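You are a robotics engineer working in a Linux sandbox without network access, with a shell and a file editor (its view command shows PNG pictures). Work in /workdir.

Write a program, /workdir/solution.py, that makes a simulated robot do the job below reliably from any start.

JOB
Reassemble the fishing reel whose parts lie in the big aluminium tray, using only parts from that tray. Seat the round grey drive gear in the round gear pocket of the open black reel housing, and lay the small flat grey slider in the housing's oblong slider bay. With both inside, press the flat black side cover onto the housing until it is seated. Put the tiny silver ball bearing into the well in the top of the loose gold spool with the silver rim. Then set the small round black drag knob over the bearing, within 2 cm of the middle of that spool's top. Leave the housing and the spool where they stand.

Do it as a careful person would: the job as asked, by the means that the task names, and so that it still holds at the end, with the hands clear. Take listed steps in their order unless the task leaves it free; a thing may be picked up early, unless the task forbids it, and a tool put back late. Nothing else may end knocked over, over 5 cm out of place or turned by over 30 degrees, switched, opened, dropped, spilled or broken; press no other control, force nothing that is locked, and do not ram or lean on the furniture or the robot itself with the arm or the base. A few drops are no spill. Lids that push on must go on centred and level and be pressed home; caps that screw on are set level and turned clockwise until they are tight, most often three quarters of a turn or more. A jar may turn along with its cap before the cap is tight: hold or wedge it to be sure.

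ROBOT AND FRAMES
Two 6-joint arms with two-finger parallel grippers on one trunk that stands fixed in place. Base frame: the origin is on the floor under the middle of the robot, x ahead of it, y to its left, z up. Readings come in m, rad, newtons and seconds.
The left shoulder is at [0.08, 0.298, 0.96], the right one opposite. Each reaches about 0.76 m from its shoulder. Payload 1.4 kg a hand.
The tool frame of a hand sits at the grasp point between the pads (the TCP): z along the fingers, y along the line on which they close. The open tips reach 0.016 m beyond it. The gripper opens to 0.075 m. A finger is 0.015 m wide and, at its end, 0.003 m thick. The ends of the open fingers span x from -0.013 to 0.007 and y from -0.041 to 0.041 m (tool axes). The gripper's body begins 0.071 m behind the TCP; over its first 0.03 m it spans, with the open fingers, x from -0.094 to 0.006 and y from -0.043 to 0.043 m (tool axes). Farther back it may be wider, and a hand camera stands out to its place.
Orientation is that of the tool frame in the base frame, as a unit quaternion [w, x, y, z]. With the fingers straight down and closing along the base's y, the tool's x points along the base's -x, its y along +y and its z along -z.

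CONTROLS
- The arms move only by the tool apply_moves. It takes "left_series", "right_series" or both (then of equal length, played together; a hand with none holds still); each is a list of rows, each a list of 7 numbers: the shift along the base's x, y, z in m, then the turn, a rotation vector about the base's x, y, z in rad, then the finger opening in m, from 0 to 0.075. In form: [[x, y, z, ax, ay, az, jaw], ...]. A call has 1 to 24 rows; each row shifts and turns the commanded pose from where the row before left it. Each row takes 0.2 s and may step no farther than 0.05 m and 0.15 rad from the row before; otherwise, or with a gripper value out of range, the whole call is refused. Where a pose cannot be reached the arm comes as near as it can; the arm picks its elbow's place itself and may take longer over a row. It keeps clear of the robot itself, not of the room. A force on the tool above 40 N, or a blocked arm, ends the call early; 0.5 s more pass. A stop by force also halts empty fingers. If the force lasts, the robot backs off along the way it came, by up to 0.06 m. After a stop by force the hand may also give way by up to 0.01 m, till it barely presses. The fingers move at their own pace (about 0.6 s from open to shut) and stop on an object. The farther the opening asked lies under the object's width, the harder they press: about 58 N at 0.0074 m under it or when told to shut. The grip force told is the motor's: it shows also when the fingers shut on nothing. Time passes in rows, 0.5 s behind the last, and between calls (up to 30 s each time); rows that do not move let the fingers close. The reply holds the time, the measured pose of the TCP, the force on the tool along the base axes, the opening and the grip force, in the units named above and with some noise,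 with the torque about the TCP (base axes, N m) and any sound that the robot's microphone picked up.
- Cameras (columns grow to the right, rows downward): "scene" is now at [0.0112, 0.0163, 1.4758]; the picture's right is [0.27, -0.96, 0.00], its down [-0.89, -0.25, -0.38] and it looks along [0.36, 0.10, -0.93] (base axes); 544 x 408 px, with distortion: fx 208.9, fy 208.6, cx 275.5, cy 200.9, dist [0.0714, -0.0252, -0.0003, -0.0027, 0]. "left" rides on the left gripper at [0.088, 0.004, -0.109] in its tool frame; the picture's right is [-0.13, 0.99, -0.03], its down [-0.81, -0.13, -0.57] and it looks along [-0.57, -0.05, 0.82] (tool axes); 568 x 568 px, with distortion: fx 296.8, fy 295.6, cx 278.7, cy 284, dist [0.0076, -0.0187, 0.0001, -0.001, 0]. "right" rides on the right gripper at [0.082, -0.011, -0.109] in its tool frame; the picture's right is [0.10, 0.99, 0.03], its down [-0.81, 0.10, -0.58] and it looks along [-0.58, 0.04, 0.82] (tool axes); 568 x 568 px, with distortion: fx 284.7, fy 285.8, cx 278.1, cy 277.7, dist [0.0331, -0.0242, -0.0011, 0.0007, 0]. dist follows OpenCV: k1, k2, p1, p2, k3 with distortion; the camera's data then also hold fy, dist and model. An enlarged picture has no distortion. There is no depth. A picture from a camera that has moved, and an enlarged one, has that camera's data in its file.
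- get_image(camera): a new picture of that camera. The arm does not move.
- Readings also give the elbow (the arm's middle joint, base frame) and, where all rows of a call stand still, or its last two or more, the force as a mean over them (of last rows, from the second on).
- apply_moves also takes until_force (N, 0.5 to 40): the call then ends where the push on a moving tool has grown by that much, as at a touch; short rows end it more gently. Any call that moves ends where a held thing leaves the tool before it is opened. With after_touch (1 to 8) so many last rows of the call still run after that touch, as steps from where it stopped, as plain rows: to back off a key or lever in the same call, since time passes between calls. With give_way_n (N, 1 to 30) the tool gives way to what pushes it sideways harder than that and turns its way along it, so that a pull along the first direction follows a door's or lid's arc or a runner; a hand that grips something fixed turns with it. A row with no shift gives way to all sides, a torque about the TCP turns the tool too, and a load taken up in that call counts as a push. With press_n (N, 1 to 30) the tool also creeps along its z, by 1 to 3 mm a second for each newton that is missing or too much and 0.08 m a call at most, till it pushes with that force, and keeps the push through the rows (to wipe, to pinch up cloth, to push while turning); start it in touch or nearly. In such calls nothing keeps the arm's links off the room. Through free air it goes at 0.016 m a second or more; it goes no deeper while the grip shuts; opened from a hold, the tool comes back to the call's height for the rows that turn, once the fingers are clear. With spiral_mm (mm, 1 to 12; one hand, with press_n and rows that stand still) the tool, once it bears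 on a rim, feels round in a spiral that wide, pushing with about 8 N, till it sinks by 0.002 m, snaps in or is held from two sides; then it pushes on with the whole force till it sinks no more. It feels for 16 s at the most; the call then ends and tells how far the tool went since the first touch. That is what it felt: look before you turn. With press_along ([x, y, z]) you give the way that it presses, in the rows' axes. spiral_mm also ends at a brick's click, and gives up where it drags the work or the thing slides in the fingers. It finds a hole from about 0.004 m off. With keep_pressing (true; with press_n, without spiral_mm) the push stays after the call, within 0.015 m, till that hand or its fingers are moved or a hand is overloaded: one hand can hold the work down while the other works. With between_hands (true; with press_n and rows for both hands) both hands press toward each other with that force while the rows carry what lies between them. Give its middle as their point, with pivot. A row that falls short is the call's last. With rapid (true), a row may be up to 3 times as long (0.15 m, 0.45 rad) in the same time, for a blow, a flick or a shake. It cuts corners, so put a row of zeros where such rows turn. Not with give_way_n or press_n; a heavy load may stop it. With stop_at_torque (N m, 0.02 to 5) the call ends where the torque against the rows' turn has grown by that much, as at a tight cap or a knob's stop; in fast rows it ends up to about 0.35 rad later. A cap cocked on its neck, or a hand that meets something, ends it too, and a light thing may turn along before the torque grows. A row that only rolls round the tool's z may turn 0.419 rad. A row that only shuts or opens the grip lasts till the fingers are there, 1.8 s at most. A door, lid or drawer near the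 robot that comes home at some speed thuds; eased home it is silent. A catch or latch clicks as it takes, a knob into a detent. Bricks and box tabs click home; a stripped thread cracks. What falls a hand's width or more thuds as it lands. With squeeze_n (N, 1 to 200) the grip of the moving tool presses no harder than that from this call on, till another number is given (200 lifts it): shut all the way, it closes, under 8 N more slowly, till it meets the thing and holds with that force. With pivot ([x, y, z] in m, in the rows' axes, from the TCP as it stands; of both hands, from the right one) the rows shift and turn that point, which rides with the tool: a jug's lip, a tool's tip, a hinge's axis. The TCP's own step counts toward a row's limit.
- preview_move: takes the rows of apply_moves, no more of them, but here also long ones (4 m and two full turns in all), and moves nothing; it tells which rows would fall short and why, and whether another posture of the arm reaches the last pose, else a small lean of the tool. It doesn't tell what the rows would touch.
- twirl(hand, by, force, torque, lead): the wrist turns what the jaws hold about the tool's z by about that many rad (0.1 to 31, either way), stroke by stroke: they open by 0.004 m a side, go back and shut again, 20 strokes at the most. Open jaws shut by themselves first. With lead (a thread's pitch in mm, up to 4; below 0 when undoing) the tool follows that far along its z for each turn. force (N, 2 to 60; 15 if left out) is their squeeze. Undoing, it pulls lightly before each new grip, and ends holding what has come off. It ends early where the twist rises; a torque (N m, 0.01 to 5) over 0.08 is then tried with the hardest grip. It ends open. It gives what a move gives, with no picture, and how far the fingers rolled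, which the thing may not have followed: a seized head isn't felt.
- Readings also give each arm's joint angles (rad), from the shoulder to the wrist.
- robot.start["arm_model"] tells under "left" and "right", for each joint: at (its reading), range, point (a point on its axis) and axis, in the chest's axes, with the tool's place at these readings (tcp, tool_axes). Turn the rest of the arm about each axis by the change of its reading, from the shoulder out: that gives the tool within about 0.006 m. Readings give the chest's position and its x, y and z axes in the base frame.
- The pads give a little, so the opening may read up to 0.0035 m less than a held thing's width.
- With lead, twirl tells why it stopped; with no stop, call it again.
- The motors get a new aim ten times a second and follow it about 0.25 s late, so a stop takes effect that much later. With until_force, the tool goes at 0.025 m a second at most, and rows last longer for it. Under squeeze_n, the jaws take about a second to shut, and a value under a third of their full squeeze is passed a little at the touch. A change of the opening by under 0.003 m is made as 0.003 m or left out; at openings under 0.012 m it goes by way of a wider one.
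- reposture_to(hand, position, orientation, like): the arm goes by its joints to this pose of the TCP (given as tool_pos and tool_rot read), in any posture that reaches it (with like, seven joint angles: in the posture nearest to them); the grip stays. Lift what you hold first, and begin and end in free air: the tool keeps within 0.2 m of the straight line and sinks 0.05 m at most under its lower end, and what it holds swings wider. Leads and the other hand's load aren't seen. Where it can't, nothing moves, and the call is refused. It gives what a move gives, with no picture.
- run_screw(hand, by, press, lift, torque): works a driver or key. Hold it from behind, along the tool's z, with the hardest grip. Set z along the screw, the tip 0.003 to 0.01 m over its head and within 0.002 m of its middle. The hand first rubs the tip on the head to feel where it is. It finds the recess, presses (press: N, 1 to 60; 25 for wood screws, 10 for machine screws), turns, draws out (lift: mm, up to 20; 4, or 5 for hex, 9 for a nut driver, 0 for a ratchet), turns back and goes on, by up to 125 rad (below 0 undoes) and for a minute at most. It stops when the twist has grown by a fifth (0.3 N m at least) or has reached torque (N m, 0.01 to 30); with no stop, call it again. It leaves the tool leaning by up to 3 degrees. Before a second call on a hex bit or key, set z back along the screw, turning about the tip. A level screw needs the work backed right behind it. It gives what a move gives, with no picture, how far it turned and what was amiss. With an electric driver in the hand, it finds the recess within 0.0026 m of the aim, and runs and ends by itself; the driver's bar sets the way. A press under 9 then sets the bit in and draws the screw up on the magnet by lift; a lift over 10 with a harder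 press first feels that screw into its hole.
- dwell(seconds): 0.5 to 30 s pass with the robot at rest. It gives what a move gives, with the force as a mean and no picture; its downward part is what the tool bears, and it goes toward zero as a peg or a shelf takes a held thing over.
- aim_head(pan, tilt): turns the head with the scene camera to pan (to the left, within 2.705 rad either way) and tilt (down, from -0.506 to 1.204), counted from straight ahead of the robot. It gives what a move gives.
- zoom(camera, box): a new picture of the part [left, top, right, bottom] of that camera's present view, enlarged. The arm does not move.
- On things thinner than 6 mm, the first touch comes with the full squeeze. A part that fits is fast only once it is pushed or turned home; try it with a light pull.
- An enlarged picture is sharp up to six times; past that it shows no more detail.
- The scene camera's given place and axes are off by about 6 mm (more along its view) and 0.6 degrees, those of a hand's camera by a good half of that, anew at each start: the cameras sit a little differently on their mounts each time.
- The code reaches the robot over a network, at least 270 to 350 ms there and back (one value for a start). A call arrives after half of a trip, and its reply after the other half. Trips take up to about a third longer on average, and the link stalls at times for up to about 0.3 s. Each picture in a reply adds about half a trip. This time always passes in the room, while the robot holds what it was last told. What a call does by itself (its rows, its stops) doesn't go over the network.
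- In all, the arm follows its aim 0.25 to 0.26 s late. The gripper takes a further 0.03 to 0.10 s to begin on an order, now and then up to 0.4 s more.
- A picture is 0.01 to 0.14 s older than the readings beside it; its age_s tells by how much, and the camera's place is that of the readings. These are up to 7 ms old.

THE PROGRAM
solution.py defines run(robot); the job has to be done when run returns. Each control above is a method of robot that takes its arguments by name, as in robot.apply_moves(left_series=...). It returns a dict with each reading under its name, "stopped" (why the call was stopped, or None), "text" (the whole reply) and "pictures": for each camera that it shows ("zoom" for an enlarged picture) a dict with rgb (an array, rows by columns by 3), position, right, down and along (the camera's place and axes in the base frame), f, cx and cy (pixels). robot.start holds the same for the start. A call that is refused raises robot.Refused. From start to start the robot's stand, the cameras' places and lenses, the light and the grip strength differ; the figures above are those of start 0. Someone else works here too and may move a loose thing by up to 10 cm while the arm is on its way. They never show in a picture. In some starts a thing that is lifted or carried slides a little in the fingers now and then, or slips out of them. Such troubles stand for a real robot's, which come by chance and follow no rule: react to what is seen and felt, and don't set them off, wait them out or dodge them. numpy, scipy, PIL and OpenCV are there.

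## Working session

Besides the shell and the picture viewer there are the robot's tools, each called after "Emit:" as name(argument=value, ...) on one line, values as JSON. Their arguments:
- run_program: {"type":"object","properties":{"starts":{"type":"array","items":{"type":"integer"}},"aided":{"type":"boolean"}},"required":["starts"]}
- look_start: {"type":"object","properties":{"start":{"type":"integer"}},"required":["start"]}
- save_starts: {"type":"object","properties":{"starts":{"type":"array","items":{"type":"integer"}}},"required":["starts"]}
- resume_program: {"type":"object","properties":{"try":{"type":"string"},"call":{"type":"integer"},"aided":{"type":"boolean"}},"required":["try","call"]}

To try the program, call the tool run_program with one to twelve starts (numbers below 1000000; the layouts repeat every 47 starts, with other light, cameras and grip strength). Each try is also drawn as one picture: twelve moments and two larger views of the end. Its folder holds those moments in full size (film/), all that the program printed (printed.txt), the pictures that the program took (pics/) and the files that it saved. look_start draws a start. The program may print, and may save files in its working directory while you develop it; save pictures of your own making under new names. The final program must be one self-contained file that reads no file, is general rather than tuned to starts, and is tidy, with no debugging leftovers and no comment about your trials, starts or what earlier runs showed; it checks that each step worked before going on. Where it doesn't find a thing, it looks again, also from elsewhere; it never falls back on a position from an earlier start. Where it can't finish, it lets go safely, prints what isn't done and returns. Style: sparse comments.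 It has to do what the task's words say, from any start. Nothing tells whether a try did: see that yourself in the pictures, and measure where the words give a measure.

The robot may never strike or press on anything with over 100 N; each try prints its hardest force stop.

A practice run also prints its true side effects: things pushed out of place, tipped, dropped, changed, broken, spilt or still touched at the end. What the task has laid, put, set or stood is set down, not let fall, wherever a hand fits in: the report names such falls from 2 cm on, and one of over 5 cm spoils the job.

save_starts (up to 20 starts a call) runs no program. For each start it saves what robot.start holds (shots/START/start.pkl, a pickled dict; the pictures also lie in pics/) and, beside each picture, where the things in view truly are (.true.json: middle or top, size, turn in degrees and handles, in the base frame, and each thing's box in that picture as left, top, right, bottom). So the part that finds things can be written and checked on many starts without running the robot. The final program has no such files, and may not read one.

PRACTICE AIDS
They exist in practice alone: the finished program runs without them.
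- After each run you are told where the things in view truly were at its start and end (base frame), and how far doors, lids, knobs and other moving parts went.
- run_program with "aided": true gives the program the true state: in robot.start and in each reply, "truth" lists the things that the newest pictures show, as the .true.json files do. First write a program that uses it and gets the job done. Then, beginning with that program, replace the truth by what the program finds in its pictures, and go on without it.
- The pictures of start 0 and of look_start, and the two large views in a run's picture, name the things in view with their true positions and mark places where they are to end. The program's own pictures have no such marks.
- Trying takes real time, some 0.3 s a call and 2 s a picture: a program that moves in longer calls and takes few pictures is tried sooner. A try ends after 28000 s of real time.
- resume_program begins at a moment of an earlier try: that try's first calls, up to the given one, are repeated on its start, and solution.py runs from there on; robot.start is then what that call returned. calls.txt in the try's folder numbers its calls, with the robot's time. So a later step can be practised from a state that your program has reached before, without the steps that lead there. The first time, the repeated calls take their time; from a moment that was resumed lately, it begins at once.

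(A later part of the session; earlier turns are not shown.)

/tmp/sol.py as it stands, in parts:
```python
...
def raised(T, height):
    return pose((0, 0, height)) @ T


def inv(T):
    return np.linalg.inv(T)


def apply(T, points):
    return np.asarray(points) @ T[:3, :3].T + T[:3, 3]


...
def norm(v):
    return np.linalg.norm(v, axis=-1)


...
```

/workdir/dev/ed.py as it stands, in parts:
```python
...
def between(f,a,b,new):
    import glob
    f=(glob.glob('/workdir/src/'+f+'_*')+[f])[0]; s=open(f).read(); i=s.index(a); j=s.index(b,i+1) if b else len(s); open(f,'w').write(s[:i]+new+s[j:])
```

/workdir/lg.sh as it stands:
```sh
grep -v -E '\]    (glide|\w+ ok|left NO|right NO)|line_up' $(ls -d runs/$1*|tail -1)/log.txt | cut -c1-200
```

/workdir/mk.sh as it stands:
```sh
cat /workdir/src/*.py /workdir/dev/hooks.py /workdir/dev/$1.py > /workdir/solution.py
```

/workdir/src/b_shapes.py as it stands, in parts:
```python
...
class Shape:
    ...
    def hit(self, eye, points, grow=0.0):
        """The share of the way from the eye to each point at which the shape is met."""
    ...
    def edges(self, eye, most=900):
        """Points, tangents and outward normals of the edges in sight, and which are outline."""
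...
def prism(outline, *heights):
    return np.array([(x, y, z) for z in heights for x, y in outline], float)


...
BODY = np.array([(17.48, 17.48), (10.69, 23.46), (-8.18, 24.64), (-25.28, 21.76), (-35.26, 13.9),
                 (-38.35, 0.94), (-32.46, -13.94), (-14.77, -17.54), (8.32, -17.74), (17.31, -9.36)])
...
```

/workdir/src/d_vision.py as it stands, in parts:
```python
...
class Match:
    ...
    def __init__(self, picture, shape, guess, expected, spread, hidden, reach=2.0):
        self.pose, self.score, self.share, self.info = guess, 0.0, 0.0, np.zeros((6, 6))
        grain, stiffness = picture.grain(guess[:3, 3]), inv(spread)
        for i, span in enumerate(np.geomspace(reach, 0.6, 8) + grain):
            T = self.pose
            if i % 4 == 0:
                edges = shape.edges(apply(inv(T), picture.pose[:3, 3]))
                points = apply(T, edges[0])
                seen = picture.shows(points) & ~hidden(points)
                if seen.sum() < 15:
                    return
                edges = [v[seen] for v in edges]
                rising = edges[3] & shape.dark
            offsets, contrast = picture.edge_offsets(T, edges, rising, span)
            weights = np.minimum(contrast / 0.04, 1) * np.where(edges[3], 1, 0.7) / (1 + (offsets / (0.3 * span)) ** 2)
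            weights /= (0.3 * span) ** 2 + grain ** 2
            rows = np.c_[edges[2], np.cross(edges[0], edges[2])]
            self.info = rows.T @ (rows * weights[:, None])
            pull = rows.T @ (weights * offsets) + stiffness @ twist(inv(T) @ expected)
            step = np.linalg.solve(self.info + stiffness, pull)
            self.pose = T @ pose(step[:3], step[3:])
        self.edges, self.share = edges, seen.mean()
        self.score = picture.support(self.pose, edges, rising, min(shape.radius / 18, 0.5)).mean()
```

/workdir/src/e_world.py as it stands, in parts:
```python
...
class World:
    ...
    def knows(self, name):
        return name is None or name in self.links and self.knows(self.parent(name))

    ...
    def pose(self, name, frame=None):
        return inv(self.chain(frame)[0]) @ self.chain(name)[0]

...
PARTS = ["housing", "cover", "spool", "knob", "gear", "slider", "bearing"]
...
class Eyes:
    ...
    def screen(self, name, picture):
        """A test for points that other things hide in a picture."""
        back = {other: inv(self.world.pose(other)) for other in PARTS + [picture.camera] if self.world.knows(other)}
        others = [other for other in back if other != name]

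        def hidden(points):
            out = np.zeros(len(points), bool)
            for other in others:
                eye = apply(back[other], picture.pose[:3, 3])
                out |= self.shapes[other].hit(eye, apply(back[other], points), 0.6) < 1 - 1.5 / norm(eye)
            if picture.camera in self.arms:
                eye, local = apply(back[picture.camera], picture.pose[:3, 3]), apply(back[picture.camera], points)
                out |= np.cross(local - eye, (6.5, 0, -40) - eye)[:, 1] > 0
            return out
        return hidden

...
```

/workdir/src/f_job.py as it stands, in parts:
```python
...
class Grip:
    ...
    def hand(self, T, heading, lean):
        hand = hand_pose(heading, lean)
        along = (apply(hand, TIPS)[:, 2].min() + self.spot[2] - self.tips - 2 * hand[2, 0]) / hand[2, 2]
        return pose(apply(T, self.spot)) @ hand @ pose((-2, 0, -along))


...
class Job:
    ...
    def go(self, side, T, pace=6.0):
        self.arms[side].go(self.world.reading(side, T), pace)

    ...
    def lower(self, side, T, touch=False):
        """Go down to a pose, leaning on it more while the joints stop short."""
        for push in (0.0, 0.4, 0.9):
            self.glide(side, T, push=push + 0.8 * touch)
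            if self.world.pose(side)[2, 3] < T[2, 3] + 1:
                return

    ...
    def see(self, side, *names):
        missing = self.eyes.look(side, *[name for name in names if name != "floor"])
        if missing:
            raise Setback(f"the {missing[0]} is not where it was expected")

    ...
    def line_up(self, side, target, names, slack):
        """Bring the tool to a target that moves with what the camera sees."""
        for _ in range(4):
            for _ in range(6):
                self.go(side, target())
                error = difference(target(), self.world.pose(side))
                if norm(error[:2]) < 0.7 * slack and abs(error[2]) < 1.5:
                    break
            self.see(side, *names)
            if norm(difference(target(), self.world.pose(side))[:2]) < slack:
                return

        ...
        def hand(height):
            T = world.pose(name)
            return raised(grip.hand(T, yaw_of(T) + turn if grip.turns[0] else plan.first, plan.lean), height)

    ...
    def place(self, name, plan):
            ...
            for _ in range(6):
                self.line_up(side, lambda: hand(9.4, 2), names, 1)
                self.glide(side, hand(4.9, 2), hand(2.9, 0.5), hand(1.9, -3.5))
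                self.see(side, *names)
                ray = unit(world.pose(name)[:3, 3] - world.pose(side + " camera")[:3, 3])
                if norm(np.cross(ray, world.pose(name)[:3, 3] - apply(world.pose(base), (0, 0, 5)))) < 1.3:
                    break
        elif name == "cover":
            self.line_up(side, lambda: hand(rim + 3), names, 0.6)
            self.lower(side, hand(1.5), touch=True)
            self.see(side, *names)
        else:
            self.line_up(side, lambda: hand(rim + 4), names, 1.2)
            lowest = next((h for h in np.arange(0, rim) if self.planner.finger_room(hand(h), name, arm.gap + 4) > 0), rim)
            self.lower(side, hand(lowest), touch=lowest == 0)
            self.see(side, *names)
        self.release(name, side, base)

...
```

View /workdir/m.png

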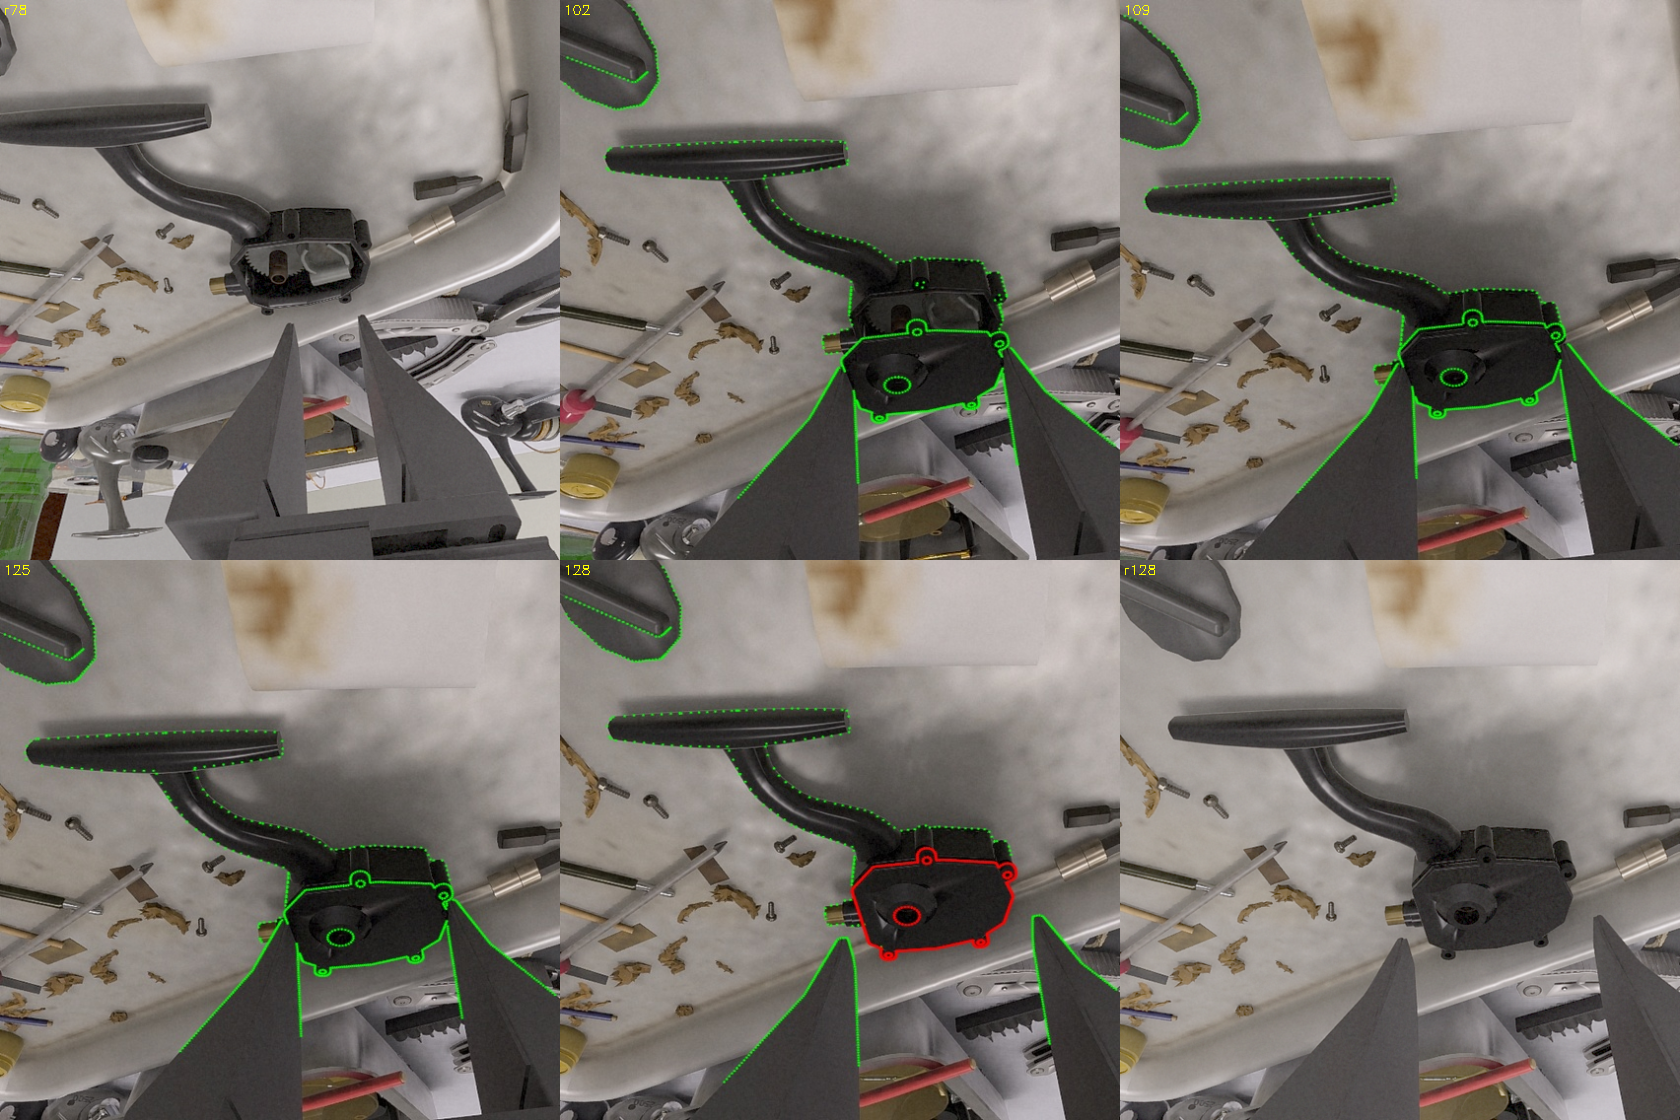

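```bash
cd /workdir && cat > /tmp/e1.py <<'EOF'
import sys; sys.path.insert(0,'/workdir')
from dev.ed import *
between('e','        """A test for points that other','            if picture.camera in self.arms:\n                eye, local','''        """A test for points that other things hide, or for a dark outline that they leave without contrast."""
        back = {other: inv(self.world.pose(other)) for other in PARTS + [picture.camera] if self.world.knows(other)}

        def hidden(points, outline=True):
            out = np.zeros(len(points), bool)
            for other in back.keys() - {name}:
                shape, eye, local = self.shapes[other], apply(back[other], picture.pose[:3, 3]), apply(back[other], points)
                out |= shape.hit(eye, local, 0.6) < 1 - 1.5 / norm(eye)
                if shape.dark and self.shapes[name].dark:
                    out |= outline & np.isfinite(shape.hit(eye, local, -0.1))
''')
sub('d','~hidden(points)','~hidden(points, edges[3])')
between('f','''            self.line_up(side, lambda: hand(rim + 3), names, 0.6)''','''        else:
            self.line_up(side, lambda: hand(rim + 4)''','''            for _ in range(6):
                self.line_up(side, lambda: hand(rim + 7), names, 1)
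                self.lower(side, hand(1.5), touch=True)
                self.see(side, *names)
                if norm(apply(world.pose(name, base), prism(BODY, 0))[:, :2] - BODY).max() < 1.1:
                    break
                self.go(side, raised(world.pose(side), 7))
''')
sub('f','hand(rim + 4)','hand(rim + 5)')
EOF
python3 /tmp/e1.py; sh mk.sh t_all
```

```text
(no output)
```

Emit:
run_program(starts=[5], aided=true)

```text
start 5: the program crashed; ended at 379 s after 189 calls; force stops 0; side effects: none; picture: runs/025_start5/film.png
truly, at the start (base frame, m): main drive gear middle [0.489, -0.043, 0.779], turned 63.0 degrees; gear pocket top [0.466, 0.116, 0.773], turned -115.0 degrees; oscillation slider middle [0.479, 0.07, 0.775], turned -92.0 degrees; slider bay top [0.474, 0.132, 0.778], turned -115.0 degrees; open reel housing middle [0.443, 0.11, 0.779], turned -115.0 degrees; large ball bearing middle [0.298, 0.042, 0.772], turned 64.0 degrees; gold spool well top [0.305, 0.169, 0.794], turned -88.0 degrees; loose drag knob middle [0.363, 0.091, 0.775], turned -85.0 degrees; gold spool middle [0.305, 0.169, 0.787], turned -89.0 degrees; green handled pliers handle middle [0.328, -0.331, 0.773], turned to 0.0 degrees (shut 0.0, open 32.0); green handled pliers middle [0.334, -0.318, 0.773], turned -165.0 degrees; folded used tissue middle [0.387, 0.166, 0.773], its own corners [[0.38, 0.198, 0.771], [0.377, 0.198, 0.771], [0.377, 0.197, 0.772], [0.38, 0.198, 0.772]], 29% lying open; fresh tissue middle [0.461, -0.463, 0.807], its own corners [[0.513, -0.41, 0.808], [0.391, -0.437, 0.81], [0.408, -0.514, 0.796], [0.53, -0.487, 0.798]], 100% lying open; yellow lined reel crank middle [0.464, 0.259, 0.782], turned to 0.0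 degrees (shut 0.0, open 360.0); striped tissue pack middle [0.458, -0.432, 0.786]; reel side cover middle [0.313, 0.094, 0.775], turned -89.0 degrees
truly, at the end (base frame, m): main drive gear middle [0.467, 0.116, 0.781], turned 106.0 degrees; gear pocket top [0.467, 0.116, 0.773], turned -114.0 degrees; oscillation slider middle [0.473, 0.131, 0.782], turned -118.0 degrees; slider bay top [0.475, 0.132, 0.778], turned -114.0 degrees; open reel housing middle [0.444, 0.11, 0.779], turned -114.0 degrees; large ball bearing middle [0.303, 0.171, 0.796], turned 80.0 degrees; gold spool well top [0.306, 0.17, 0.794], turned -88.0 degrees; loose drag knob middle [0.364, 0.091, 0.775], turned -85.0 degrees; gold spool middle [0.306, 0.17, 0.787], turned -89.0 degrees; folded used tissue middle [0.388, 0.166, 0.773], its own corners [[0.381, 0.198, 0.771], [0.378, 0.198, 0.771], [0.378, 0.197, 0.772], [0.381, 0.198, 0.772]], 29% lying open; aluminium work tray middle [0.38, 0.047, 0.781], turned -89.0 degrees; greasy tissue shred middle [0.387, 0.043, 0.772], turned 165.0 degrees; greasy tissue shred middle [0.351, 0.029, 0.774], turned -171.0 degrees; cover screw middle [0.398, 0.051, 0.772], turned -159.0 degrees; cover screw middle [0.408, 0.058, 0.772], turned 166.0 degrees; cover screw middle [0.436, 0.085, 0.772], turned -144.0 degrees
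truly, parts that move: green handled pliers handle turns from 0 (shut) to 32 (open) degrees: 0 at the start, 0 to 0 on the way, 0 at the end; yellow lined reel crank turns from 0 (shut) to 360 (open) degrees: 0 at the start, 0 to 0 on the way, 0 at the end; small blue pliers handle turns from 0 (shut) to 32 (open) degrees: 0 at the start, 0 to 0 on the way, 0 at the end; blue banded reel crank turns from 0 (shut) to 360 (open) degrees: 0 at the start, 0 to 0 on the way, 0 at the end; multitool handle turns from 42 (shut) to 0 (open) degrees: 0 at the start, 0 to 0 on the way, 0 at the end
Traceback (most recent call last):
  File "solution.py", line 1291, in run
    plan=j.planner.plan(name); j.pick(name,plan); j.place(name,plan)
                                                  ~~~~~~~^^^^^^^^^^^
  File "solution.py", line 1250, in g
    log(n,*[x for x in a if isinstance(x,(str,int,float))],f't={time.time()-T0:.0f}'); r=f(self,*a,**k)
                                                                                         ~^^^^^^^^^^^^^
  File "solution.py", line 1193, in place
    self.release(name, side, base)
    ~~~~~~~~~~~~^^^^^^^^^^^^^^^^^^
  File "solution.py", line 1250, in g
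    log(n,*[x for x in a if isinstance(x,(str,int,float))],f't={time.time()-T0:.0f}'); r=f(self,*a,**k)
                                                                                         ~^^^^^^^^^^^^^
  File "solution.py", line 1203, in release
    self.see(side, base, name)
    ~~~~~~~~^^^^^^^^^^^^^^^^^^
  File "solution.py", line 1281, in see
    try: _see(self,side,*names)
         ~~~~^^^^^^^^^^^^^^^^^^
  File "solution.py", line 1091, in see
    raise Setback(f"the {missing[0]} is not where it was expected")
<run_path>.Setback: the bearing is not where it was expected
```

```bash
cd /workdir && sh lg.sh 025 | grep -v 'S spot' | sed 's/ base \[.*//'
```

```text
[0] survey t=0
[8] gear [489. -43. 779.] y63.0 t0; housing [466. 116. 773.] y-115.0 tNone; slider [479.  70. 775.] y-92.0 t0; cover [313.  94. 775.] y-89.0 t0; bearing [298.  42. 772.] y64.0 t0; spool [305. 169. 787
[8] plan gear t=14
[8]   plan 4.0 right housing [0. 0.] [24.  -0.6 44.7]
[8] pick gear t=17
[8] bring right t=17
[27] place gear t=85
[30] S gear at [-0.7 -0.1 27.2] mid [ 0.6 -0.7 35.5] yaw 158.0 tilt 10.2 | true mid [ 0.4 -0.9 35.6] yaw -137 tilt 11
[33] S gear at [-1.7  0.4 23.1] mid [-0.3 -0.1 31.4] yaw 157.8 tilt 10.0 | true mid [ 0.   0.  31.6] yaw -137 tilt 10
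[38] S gear at [-2.5  0.9 12.8] mid [-1.1  0.4 21.1] yaw 157.5 tilt 10.2 | true mid [-1.3  0.5 20.6] yaw -137 tilt 10
[40] S gear at [0.6 0.7 5.3] mid [ 2.1  0.1 13.5] yaw 158.1 tilt 10.7 | true mid [ 2.2 -0.1 13.6] yaw -137 tilt 11
[40] release gear right housing t=126
[43] S gear at [0.2 0.5 3.4] mid [ 0.1  0.6 11.7] yaw 158.3 tilt 0.7 | true mid [ 0.  -0.  10.6] yaw -138 tilt 0
[43] survey t=144
[47] R True gear at [0.1 0.5 3.3] mid [ 0.1  0.6 11.7] yaw 158.1 tilt 0.6 | true mid [ 0.  -0.  10.6] yaw -138 tilt 0
[47] plan slider t=152
[47]   plan 2.4 left housing [-18.5   1.5] [ 24.   -1.1 -24.4]
[47] pick slider t=153
[47] bring left t=153
[70] place slider t=197
[72] S slider at [-17.8   4.4  28.2] mid [-18.1   4.8  32.4] yaw 0.0 tilt 0.7 | true mid [-18.2   3.6  32.6] yaw -1 tilt 2
[77] S slider at [-18.    0.7  21. ] mid [-18.3   1.1  25.2] yaw -0.2 tilt 0.2 | true mid [-17.9   0.5  24.6] yaw -2 tilt 1
[79] S slider at [-17.5   1.2  10.2] mid [-17.9   1.7  14.4] yaw 0.0 tilt 0.5 | true mid [-17.9   0.5  14.6] yaw -1 tilt 0
[79] release slider left housing t=229
[82] S slider at [-16.5   1.5   7.5] mid [-16.9   2.   11.7] yaw -8.5 tilt 2.8 | true mid [-16.6   1.7  11.6] yaw -3 tilt 0
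[82] survey t=253
[86] R True slider at [-16.4   1.6   7.4] mid [-16.9   2.   11.5] yaw -7.9 tilt 2.8 | true mid [-16.6   1.7  11.6] yaw -3 tilt 0
[86] plan cover t=261
[86]   plan 0.4 left housing [0. 0.] [  4.    2.3 -26.2]
[86] pick cover t=261
[86] bring left t=261
[101] place cover t=328
[103] S cover at [ 3.2  1.8 27.3] mid [-7.6  4.6 32.8] yaw 0.0 tilt 0.5 | true mid [-8.1  4.9 30.6] yaw 0 tilt 1
[110] S cover at [ 0.2  1.2 23.7] mid [-10.6   4.1  29.3] yaw 0.0 tilt 0.3 | true mid [-11.2   4.4  27.6] yaw 0 tilt 0
[112] S cover at [-0.5 -0.4 25.1] mid [-11.2   2.5  30.7] yaw -0.0 tilt 0.3 | true mid [-11.7   3.   28.6] yaw 0 tilt 0
[116]    housing MOVED sc 0.89 sh 0.64 chi 0 d [ 1.   1.2 -0.   0.2  0.2  3.2]
[116] S cover at [-0.5 -0.8 17.7] mid [-11.1   2.7  23.2] yaw -3.2 tilt 0.2 | true mid [-11.1   2.7  21.6] yaw -3 tilt 0
[122] S cover at [ 0.5 -0.4 23.6] mid [-10.2   2.5  29.1] yaw -0.1 tilt 0.2 | true mid [-9.7  2.2 27.6] yaw 0 tilt 0
[126] S cover at [-0.2  0.1 17.3] mid [-10.9   2.9  22.8] yaw 0.2 tilt 0.1 | true mid [-10.2   3.1  21.6] yaw 0 tilt 0
[126] release cover left housing t=448
[129] S cover at [-0.   0.2 16.5] mid [-10.8   3.1  22.1] yaw 0.2 tilt 0.1 | true mid [-10.2   3.1  20.6] yaw 0 tilt 0
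[129] press_cover t=465
[129] bring left t=466
[133] S cover at [ 0.   0.1 16.7] mid [-10.8   2.9  22.2] yaw 0.3 tilt 0.1 | true mid [-10.2   3.1  20.6] yaw 0 tilt 0
[136] S cover at [-0.   0.1 16.8] mid [-10.8   2.9  22.3] yaw 0.3 tilt 0.1 | true mid [-10.2   3.1  20.6] yaw 0 tilt 0
[138]    press [-0.3 -0.  -0.5  0.1  0.   0.1] [ 1.  -0.2  9.5] []
[139] S cover at [ 0.1  0.  16.5] mid [-10.7   2.8  22. ] yaw 0.3 tilt 0.2 | true mid [-10.2   3.1  20.6] yaw 0 tilt 0
[140]    press [ 0.4  0.8 -1.3  0.1  0.1  0.2] [-3.   0.2 12. ] ['heard: snap']
[141] S cover at [ 0.  -0.1 16.1] mid [-10.8   2.7  21.6] yaw 0.3 tilt 0.4 | true mid [-10.2   3.1  19.6] yaw 0 tilt 0
[142]    press [-0.2 -0.7 -0.4  0.  -0.  -0. ] [ 2.7  0.5 18.7] []
[143] S cover at [ 0.  -0.2 15.9] mid [-10.8   2.7  21.4] yaw 0.3 tilt 0.5 | true mid [-10.2   3.1  19.6] yaw 0 tilt 0
[144]    press [ 0.  -0.7 -0.4 -0.   0.1  0. ] [ 3.4 -1.1 20.3] []
[145] S cover at [ 0.  -0.2 15.7] mid [-10.8   2.6  21.2] yaw 0.3 tilt 0.6 | true mid [-10.2   3.1  19.6] yaw 0 tilt 0
[146]    press [-0.5 -0.5 -0.2 -0.1 -0.1  0. ] [ 1.2  0.8 23.9] []
[147] S cover at [ 0.  -0.2 15.6] mid [-10.8   2.6  21.1] yaw 0.3 tilt 0.6 | true mid [-10.2   3.1  19.6] yaw 0 tilt 0
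[148]    press [-1.8  0.6 -1.3  0.3  0.8 -0. ] [-0.2  0.6 26.7] []
[149] S cover at [ 0.  -0.2 15.5] mid [-10.8   2.6  20.9] yaw 0.3 tilt 0.6 | true mid [-10.2   3.1  19.6] yaw 0 tilt 0
[150]    press [-1.1  0.3 -3.1  0.1  0.4  0. ] [ 1.7  0.4 27. ] []
[151] S cover at [ 0.  -0.4 15.3] mid [-10.8   2.5  20.7] yaw 0.2 tilt 0.9 | true mid [-10.2   3.1  19.6] yaw 0 tilt 0
[152]    press [-0.8 -0.1 -1.2 -0.   0.  -0. ] [ 3.7 -2.1 31.2] []
[153] S cover at [ 0.1 -0.5 15.2] mid [-10.8   2.4  20.6] yaw 0.2 tilt 1.2 | true mid [-10.2   3.1  19.6] yaw 0 tilt 0
[155]    knob NO sc -0.06 sh 0.53 chi -1 d [ 0.2 -0.  -0.1  0.   0.  -0.1]
[155]    housing MOVED sc 0.59 sh 0.69 chi 4 d [ 2.7  6.9  0.5 -0.7 -0.4 -0.6]
[155]    cover MOVED sc 0.83 sh 0.62 chi 6 d [-2.5 -1.1  7.1  2.3  0.2  0.3]
[155] S cover at [-2.4 -1.2 21.8] mid [-13.2   1.4  27.3] yaw 0.5 tilt 1.4 | true mid [-10.2   3.1  19.6] yaw 1 tilt 0
[155] survey t=784
[159]    housing MOVED sc 0.85 sh 0.80 chi 2 d [-2.9 -5.1  0.2  0.3 -0.  -0.1]
[159]    cover MOVED sc 0.88 sh 0.58 chi 2 d [ 3.9 -0.9 -2.5 -1.   0.   0.1]
[159] R False cover at [ 1.5 -2.1 19.4] mid [-9.3  0.7 24.9] yaw 0.5 tilt 0.5 | true mid [-10.2   3.1  19.6] yaw 1 tilt 0
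[159] plan bearing t=792
[159]   plan 0.0 left spool [0. 0.] [  4.  -46.4 -27.1]
[159] pick bearing t=795
[159] bring left t=795
[179] place bearing t=933
[182] S bearing at [ 2.  -2.2 43.1] mid [ 2.  -2.2 45.1] yaw 13.3 tilt 0.8 | true mid [ 1.  -1.  46.1] yaw 168 tilt 1
[184] S bearing at [ 0.3  0.3 36.6] mid [ 0.3  0.3 38.6] yaw 13.5 tilt 0.1 | true mid [-1.   1.  40.1] yaw 169 tilt 1
[186] S bearing at [-1.4  0.4 31.6] mid [-1.4  0.4 33.6] yaw 13.5 tilt 0.2 | true mid [-3.   1.  35.1] yaw 169 tilt 1
[186] release bearing left spool t=954
[189]    bearing NO sc 0.00 sh 0.00 chi -1 d [ 0.  0.  0. -0.  0.  0.]
[189]    bearing NO sc 0.36 sh 0.43 chi -1 d [-11.1  11.2  -5.9   5.4   9.2   0.5]
[189] S bearing at [-1.4  0.4 23. ] mid [-1.4  0.4 25. ] yaw 13.5 tilt 0.0 | true mid [-3.   1.  25.1] yaw 169 tilt 0
```

```bash
cd /workdir && wc -l src/*.py && cat src/a_head.py src/b_shapes.py src/c_arm.py
```

```text
   89 src/a_head.py
  186 src/b_shapes.py
  143 src/c_arm.py
  139 src/d_vision.py
  320 src/e_world.py
  350 src/f_job.py
 1227 total
"""Reassemble the fishing reel in the aluminium tray.

Lengths are millimetres and poses are 4 x 4 matrices. Edge models of the parts are fitted to the
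pictures, and one Kalman filter tracks the parts together with the errors of arms and cameras.
"""
import itertools
from collections import namedtuple

import cv2
import numpy as np
from scipy.linalg import block_diag
from scipy.spatial import ConvexHull
from scipy.spatial.transform import Rotation

DEG = np.pi / 180
SIDES = ("left", "right")


class Setback(Exception):
    """A step did not work and may be tried again."""


# ---------------------------------------------------------------- poses

def pose(place=(0, 0, 0), turn=(0, 0, 0)):
    T = np.eye(4)
    T[:3, :3] = cv2.Rodrigues(np.array(turn, float))[0]
    T[:3, 3] = place
    return T


def flat(x, y, z=0.0, yaw=0.0):
    return pose((x, y, z), (0, 0, yaw))


def raised(T, height):
    return pose((0, 0, height)) @ T


def inv(T):
    return np.linalg.inv(T)


def apply(T, points):
    return np.asarray(points) @ T[:3, :3].T + T[:3, 3]


def turn_of(T):
    return Rotation.from_matrix(T[:3, :3]).as_rotvec()


def yaw_of(T):
    return np.arctan2(T[1, 0], T[0, 0])


def heading_of(hand):
    return np.arctan2(-hand[0, 1], hand[1, 1])


def tilt_of(T):
    return np.arccos(np.clip(T[2, 2], -1, 1))


def difference(A, B):
    """Shift and rotation vector that take B to A."""
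    return np.r_[A[:3, 3] - B[:3, 3], turn_of(A @ inv(B))]


def stepped(T, step):
    moved = pose(turn=step[3:]) @ T
    moved[:3, 3] = T[:3, 3] + step[:3]
    return moved


def wrap(angle):
    return (angle + np.pi) % (2 * np.pi) - np.pi


def norm(v):
    return np.linalg.norm(v, axis=-1)


def unit(v):
    return v / np.maximum(norm(v), 1e-9)[..., None]


def hand_pose(heading, lean):
    """Fingers down, closing level across the heading, tips leaning out along it."""
    return flat(0, 0, 0, heading) @ pose(turn=(0, np.pi - lean, 0))


# ---------------------------------------------------------------- shapes

class Shape:
    """Convex solids and drawn loops, with their edges sampled for matching."""

    def __init__(self, solids, loops=(), dark=False, plain=False, period=2 * np.pi):
        self.dark, self.plain, self.period = dark, plain, period
        self.corners = np.vstack([*solids, *loops])
        self.radius = norm(self.corners[:, :2]).max()
        self.height = self.corners[:, 2].max()
        lines, planes = [], []
        for corners in solids:
            hull = ConvexHull(corners)
            planes.append(np.unique(hull.equations.round(4), axis=0))
            normals = hull.equations[:, :3]
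            for face, (tri, others) in enumerate(zip(corners[hull.simplices], hull.neighbors)):
                lines += [(tri[i - 1], tri[i - 2], normals[face], normals[other], False)
                          for i, other in enumerate(others)
                          if other > face and normals[face] @ normals[other] < 0.99999]
        up = np.array([0, 0, 1.0])
        lines += [(a, b, up, up, True) for loop in loops for a, b in zip(loop, np.roll(loop, 1, 0))]
        samples = []
        for a, b, *rest in lines:
            n = max(1, round(norm(b - a) / 0.8))
            samples += [(a + (b - a) * (i + 0.5) / n, unit(b - a), *rest) for i in range(n)]
        self.points, self.tangents, self.face1, self.face2, self.drawn = map(np.array, zip(*samples))
        self.first = np.cumsum([0] + [len(p) for p in planes[:-1]])
        self.planes = np.vstack(planes).astype(np.float32)

    def hit(self, eye, points, grow=0.0):
        """The share of the way from the eye to each point at which the shape is met."""
        share = np.full(len(points), np.inf)
        near = norm(np.cross(eye, unit(points - eye))) < norm(self.corners).max() + 1 + grow
        rate = (points[near] - eye).astype(np.float32) @ self.planes[:, :3].T + np.float32(1e-9)
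        t = (grow - self.planes[:, :3] @ eye - self.planes[:, 3]).astype(np.float32) / rate
        enter = np.maximum.reduceat(np.where(rate < 0, t, -np.inf), self.first, axis=1)
        leave = np.minimum.reduceat(np.where(rate > 0, t, np.inf), self.first, axis=1)
        share[near] = np.where((enter < leave) & (leave > 0), enter, np.inf).min(1)
        return share

    def distance(self, points):
        beyond = points @ self.planes[:, :3].T + self.planes[:, 3]
        return np.maximum.reduceat(beyond, self.first, axis=1).min(1)

    def edges(self, eye, most=900):
        """Points, tangents and outward normals of the edges in sight, and which are outline."""
        ray = unit(eye - self.points)
        front1, front2 = (ray * self.face1).sum(1) > 0, (ray * self.face2).sum(1) > 0
        across = np.cross(self.tangents, ray)
        i = np.flatnonzero(((front1 != front2) | (front1 & self.drawn)) & (norm(across) > 0.3))
        i = i[::len(i) // most + 1]
        i = i[self.hit(eye, self.points[i], -0.06) > 1]
        points, normals = self.points[i], unit(across[i])
        normals *= np.where((normals * (self.face1 + self.face2)[i]).sum(1) < 0, -1, 1)[:, None]
        outline = ~self.drawn[i]
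        for aside in (0.15, 0.7):
            outline &= np.isinf(self.hit(eye, points + aside * normals))
        keep = outline | self.drawn[i] | (not self.plain)
        return points[keep], self.tangents[i][keep], normals[keep], outline[keep]


def ring(radius, z, middle=(0, 0), n=24):
    angles = (np.arange(n) + 0.5) * 2 * np.pi / n
    radius = radius / np.sqrt(np.sinc(2 / n))
    return np.c_[middle[0] + radius * np.cos(angles), middle[1] + radius * np.sin(angles), np.full(n, z)]


def lathe(profile, middle=(0, 0), n=24):
    return np.vstack([ring(radius, z, middle, n) for radius, z in profile])


def prism(outline, *heights):
    return np.array([(x, y, z) for z in heights for x, y in outline], float)


def box(xs, ys, zs):
    return np.array(list(itertools.product(xs, ys, zs)), float)


def rod(radius, x0, x1, y, z):
    return lathe([(radius, x0), (radius, x1)], (y, z), 16)[:, [2, 0, 1]]


def swept(path, sections):
    """Solids that join upright cross-sections (sideways, height) along a level path."""
    ahead = unit(np.gradient(np.array(path, float), axis=0))
    cuts = [[(x - ty * s, y + tx * s, z) for s, z in section]
            for (x, y), (tx, ty), section in zip(path, ahead, sections)]
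    return [np.array(a + b) for a, b in zip(cuts, cuts[1:])]


def tube(stations):
    circle = ring(1, 0, n=12)[:, :2]
    return swept([s[:2] for s in stations], [circle * (w, h) + (0, z) for _, _, w, h, z in stations])


def inset(outline, depth):
    along = unit(np.roll(outline, -1, 0) - outline)
    after = np.c_[-along[:, 1], along[:, 0]]
    before = np.roll(after, 1, 0)
    return outline + depth * (after + before) / (1 + (after * before).sum(1))[:, None]


BODY = np.array([(17.48, 17.48), (10.69, 23.46), (-8.18, 24.64), (-25.28, 21.76), (-35.26, 13.9),
                 (-38.35, 0.94), (-32.46, -13.94), (-14.77, -17.54), (8.32, -17.74), (17.31, -9.36)])
EARS = [(11.38, 25.26), (-26.04, 23.49), (-36.08, -9.79), (-9.63, -19.53)]
TRAY_FLOOR, TRAY_RIM, CLUTTER_HEIGHT = np.array([116.5, 162.0]), 22.0, 58.0


def housing_shape():
    inner = inset(BODY, 2.6)
    walls = [prism([BODY[i], BODY[i - 1], inner[i - 1], inner[i]], 1.9, 16.89) for i in range(len(BODY))]
    bosses = [lathe([(3, 6), (3, 17.13)], ear, 12) for ear in EARS]
    neck = [rod(4.96, 17, 24.6, 8.51, 11.77), rod(3.81, 24, 31.6, 8.51, 11.77)]
    stem = tube([(6.45, -16.7, 9.0, 6.6, 6.8), (10.77, -24.71, 6.76, 5.9, 7.22), (21.18, -29.65, 5.75, 5.14, 6.9),
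                 (28.59, -33.65, 5.28, 4.52, 6.55), (34.57, -41.59, 4.77, 4.87, 6.4),
                 (36.35, -48.65, 4.63, 4.31, 5.84), (36.17, -56.93, 5.08, 3.44, 4.43)])
    foot = tube([(6.14, -58.22, 2.51, 4.26, 6.11), (20.03, -58.83, 3.63, 5.17, 5.48), (35.36, -59.7, 4.05, 5.9, 5.92),
                 (50.29, -61.14, 3.5, 5.9, 5.91), (67.38, -63.54, 2.36, 4.44, 6.01)])
    return Shape([prism(BODY, 0.43, 2)] + walls + bosses + neck + stem + foot,
                 [ring(1.34, 17.13, ear, 10) for ear in EARS], dark=True, plain=True)


def cover_shape():
    ears = [lathe([(3, 2.0), (3, 4.52)], ear, 12) for ear in EARS]
    holes = [ring(1.34, 4.52, ear, 10) for ear in EARS] + [ring(4.44, 9.1)]
    return Shape([prism(BODY, 2.48, 4.21), lathe([(10.87, 4.21), (7, 9.1)])] + ears, holes, dark=True, plain=True)


def slider_shape():
    plate = [(-11.27, -1.53), (-4.19, -12.53), (4.67, -13.07), (10.66, -7.72), (10.16, 10.96), (8.15, 13.02),
             (-6.14, 13.93), (-10.2, 10.51)]
    ridge = itertools.repeat([(-1.2, 1.5), (1.2, 1.5), (-1.2, 4.7), (1.2, 4.7), (-0.84, 5.53), (0.84, 5.53), (0, 5.89)])
    return Shape([prism(plate, 0.2, 1.55), rod(3.91, -8.26, 8.86, 7.87, 4.24)]
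                 + swept([(-8.28, 2.53), (-8.93, -2.94), (-3.92, -11.01)], ridge)
                 + swept([(6.49, 3.96), (8.87, -0.63), (8.6, -8.01), (5.11, -11.02)], ridge))


def knob_shape():
    bar = np.vstack([box((-1.91, 1.91), (-10.4, 10.4), (3.1, 9)), box((-0.9, 0.9), (-11.39, 11.39), (3.1, 9)),
                     box((-0.9, 0.9), (-10.4, 10.4), (9.97,))])
    return Shape([lathe([(12.71, 0.1), (12.71, 3.11), (3, 4.5)], n=12), bar], dark=True, period=np.pi)


def rounded(half, radius):
    corners = ring(radius, 0)[:, :2]
    return corners + np.sign(corners) * (half - radius)


def tray_shape():
    return Shape([prism(rounded(TRAY_FLOOR + 22.5, 44), TRAY_RIM - 3, TRAY_RIM)],
                 [prism(rounded(TRAY_FLOOR, 18), 0.5)], period=np.pi)


FINGER = [[(6.5, 0.1, 15), (5, 0.1, 16), (-2, 0.1, 16), (-6, 0.1, 14), (6.5, 2.5, 15), (6.5, 3.05, 14), (-2, 2.5, 15.5)],
          [(6.5, 0, -12.3), (6.5, 7.7, -12.3), (-25, 0, -12.3), (-25, 7.7, -12.3)],
          [(6.5, 0, -58), (6.5, 26.75, -58), (-58, 0, -58), (-58, 26.75, -58)]]
TIPS = np.array([(6, 0, 15.6), (-2, 0, 16)])


def fingers_shape(gap):
    return Shape([(np.array(a + b) + (0, gap / 2, 0)) * (1, sign, 1)
                  for a, b in zip(FINGER, FINGER[1:]) for sign in (1, -1)], dark=True, plain=True)


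def finger_points(gap):
    z = np.arange(15.0, -58, -2.5)
    back = np.interp(z, [-58, -12.3, 14, 15], [-58, -25, -6, -3])
    thick = np.interp(z, [-58, -12.3, 15], [26.75, 7.7, 2.7])
    return np.vstack([np.c_[6.5 + share * (back - 6.5), sign * (gap / 2 + outer * thick), z]
                      for share in np.linspace(0, 1, 5) for sign in (1, -1) for outer in (0, 1)])


def make_shapes():
    return {
        "tray": tray_shape(), "housing": housing_shape(), "cover": cover_shape(), "knob": knob_shape(),
        "slider": slider_shape(),
        "gear": Shape([lathe([(13.55, 0.1), (13.55, 4.39)], n=40), lathe([(3.87, 4.39), (3.87, 15.1), (3, 16.7)])],
                      [ring(2.6, 16.7), ring(12.6, 4.39, n=40)], period=0),
        "spool": Shape([lathe([(21.05, 29), (21.05, 31.3), (20.3, 32.2)], n=48),
                        lathe([(21.46, 2), (21.46, 14.4)], n=48), lathe([(14.2, 14.4), (14.2, 29)], n=32)],
                       [ring(11.87, 32.2, n=32)], period=0),
        "bearing": Shape([lathe([(5.5, 0), (5.5, 4)], n=36)], [ring(4.5, 4), ring(3.2, 4)], period=0),
    }


# ---------------------------------------------------------------- arms

class Arm:
    """Moves one arm in the coordinates of its own readings, allowing for joint friction."""

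    JOINTS = [0, 1, 3, 4, 5, 6]
    STIFFNESS = np.array([80, 80, 80, 30, 30, 30]) * 1000

    def __init__(self, robot, side):
        self.robot, self.side = robot, side
        model = robot.start["arm_model"][side]
        chest = np.array(robot.start["chest position"])
        self.zero = np.array(model["at"])[self.JOINTS]
        self.limits = np.array(model["range"])[self.JOINTS]
        self.limits[2, 0] = 0.33  # keeps the elbow bent
        self.pivots = (np.array(model["point"])[self.JOINTS] + chest) * 1000
        self.axes = unit(np.array(model["axis"])[self.JOINTS])
        self.tool = pose((model["tcp"] + chest) * 1000, turn_of(np.array(model["tool_axes"]).T))
        self.sag = np.zeros(6)
        self.drag = np.array([3.0, 14, 11, 10, 4, 6]) / 1000
        self.read(robot.start)
        self.aim, self.jaw = self.pose, min(self.gap, 75)

    def read(self, reply):
        w, x, y, z = reply[self.side + "_tool_rot"]
        told = pose(np.array(reply[self.side + "_tool_pos"]) * 1000, Rotation.from_quat([x, y, z, w]).as_rotvec())
        joints = np.array(reply[self.side + "_joint angles"])[self.JOINTS]
        T, J = self.forward(joints)
        noise = np.diag([150.0 ** 2] * 3 + [4.0] * 3)
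        self.joints = joints + J.T @ np.linalg.solve(J @ J.T + noise, difference(told, T))
        self.pose = self.forward(self.joints)[0]
        self.gap = reply[self.side + "_finger_gap"] * 1000
        self.force = np.array(reply[self.side + "_wrist_force"])

    def forward(self, joints):
        """The tool's pose and its Jacobian (shift, turn)."""
        T, axes, pivots = np.eye(4), [], []
        for axis, pivot, angle in zip(self.axes, self.pivots, joints - self.zero):
            axes.append(T[:3, :3] @ axis)
            pivots.append(apply(T, pivot))
            link = pose(turn=axis * angle)
            link[:3, 3] = pivot - link[:3, :3] @ pivot
            T = T @ link
        T = T @ self.tool
        return T, np.c_[np.cross(axes, T[:3, 3] - np.array(pivots)), axes].T

    def bearing(self, place):
        dx, dy = place[:2] - self.pivots[0, :2]
        return np.arctan2(dy, dx)

    def solve(self, target, joints=None):
        """Joint angles for a pose, and how far they stay from their limits (negative: out of reach)."""
        if joints is None:
            bearing, up = self.bearing(target[:3, 3]), self.axes[0, 2]
            roll = wrap(bearing - np.arctan2(-target[0, 1], target[1, 1]))
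            joints = np.array([up * bearing, 0.8, 1.2, 1.1, np.pi / 2, up * roll])
        low, high = self.limits.T
        for _ in range(15):
            T, J = self.forward(joints)
            error = difference(target, T)
            if np.abs(error).max() < 1e-4:
                return joints, min((joints - low).min(), (high - joints).min())
            step = np.linalg.lstsq(J, error, rcond=None)[0]
            joints = np.clip(joints + step * min(1, 0.4 / np.abs(step).max()), low - 0.05, high + 0.05)
        return joints, -1.0

    def reach(self, target, joints=None):
        joints, margin = self.solve(target, joints)
        if margin < -0.02:
            raise Setback(f"a pose is out of the {self.side} arm's reach")
        return joints

    def play(self, poses, **options):
        rows, aims = [], []
        for target in poses:
            step = difference(target, aims[-1] if aims else self.aim)
            n = int(max(norm(step[:3]) / 45, norm(step[3:]) / 0.14)) + 1
            rows += [np.r_[step[:3] / n / 1000, step[3:] / n, self.jaw / 1000].tolist()] * n
            aims += [stepped(target, -step * i / n) for i in reversed(range(n))]
        for i in range(0, len(rows), 24):
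            reply = self.robot.apply_moves(**{self.side + "_series": rows[i:i + 24]}, **options)
            self.read(reply)
            self.aim = aims[i:i + 24][-1]
            if reply["stopped"] or "press_n" in options:
                self.aim = self.pose
                break
        return reply

    def play_joints(self, path, **options):
        return self.play([self.forward(joints)[0] for joints in path], **options)

    def strain(self, newtons):
        """How far the joints' aims must lead for the fingertips to press straight down."""
        T, J = self.forward(self.joints)
        return -newtons * (J[2] + np.cross(J[3:].T, T[:3, :3] @ TIPS[0])[:, 2]) / self.STIFFNESS

    def glide(self, targets, pace=6.0, push=0.0):
        """Go straight from pose to pose, each joint led by the lag that its friction asks for."""
        path = [self.joints]
        for start, target in zip([self.pose] + targets, targets):
            step = difference(target, start)
            n = int(max(norm(step[:3]), norm(step[3:]) * 250) / pace) + 2
            for share in np.sin(np.linspace(0, np.pi / 2, n + 1)[1:]):
                path.append(self.reach(stepped(start, step * share), path[-1]))
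        way, led = np.zeros(6), []
        for before, joints in zip(path, path[1:]):
            way = np.clip(way + (joints - before) / (0.3 * self.drag), -1, 1)
            led.append(joints + self.sag + way * self.drag)
        reply = self.play_joints(led + [led[-1] + self.strain(push * share) for share in (0.5, 1, 1)])
        miss = np.clip(path[-1] - self.joints, -0.02, 0.02) * (np.abs(self.joints - path[0]) > self.drag)
        return reply, miss * (np.abs(way) == 1), way

    def go(self, target, pace=6.0):
        reply, miss, way = self.glide([target], pace)
        if reply["stopped"]:
            raise Setback(f"the {self.side} arm was stopped: {reply['stopped']}")
        self.sag += 0.35 * miss
        self.drag = np.clip(self.drag + 0.15 * miss * way, 0.001, 0.04)

    def swing(self, target):
        """Go to a pose by the joints, through free air."""
        end = self.reach(target)
        n = int(np.abs(end - self.joints).max() / 0.08) + 2
        shares = (1 - np.cos(np.linspace(0, np.pi, n + 1)[1:])) / 2
        self.play_joints([self.joints + self.sag + (end - self.joints) * share for share in shares])

    def drawn_in(self, bearing):
        return flat(*self.pivots[0, :2], self.pivots[1, 2] + 50, bearing) @ pose((240, 0, 0)) @ hand_pose(0, 0)

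    def press(self, newtons):
        """Press down harder by about this much."""
        joints = self.solve(self.aim, self.joints)[0]
        return self.play_joints([joints + self.strain(newtons * share) for share in (0.25, 0.5, 0.75, 1, 1, 1)])

    def squeeze(self, newtons):
        self.jaw = 0
        self.play([self.aim] * 8, squeeze_n=newtons)

    def open(self, gap):
        self.jaw = min(gap, 75)
        self.play([self.aim] * 4)
```

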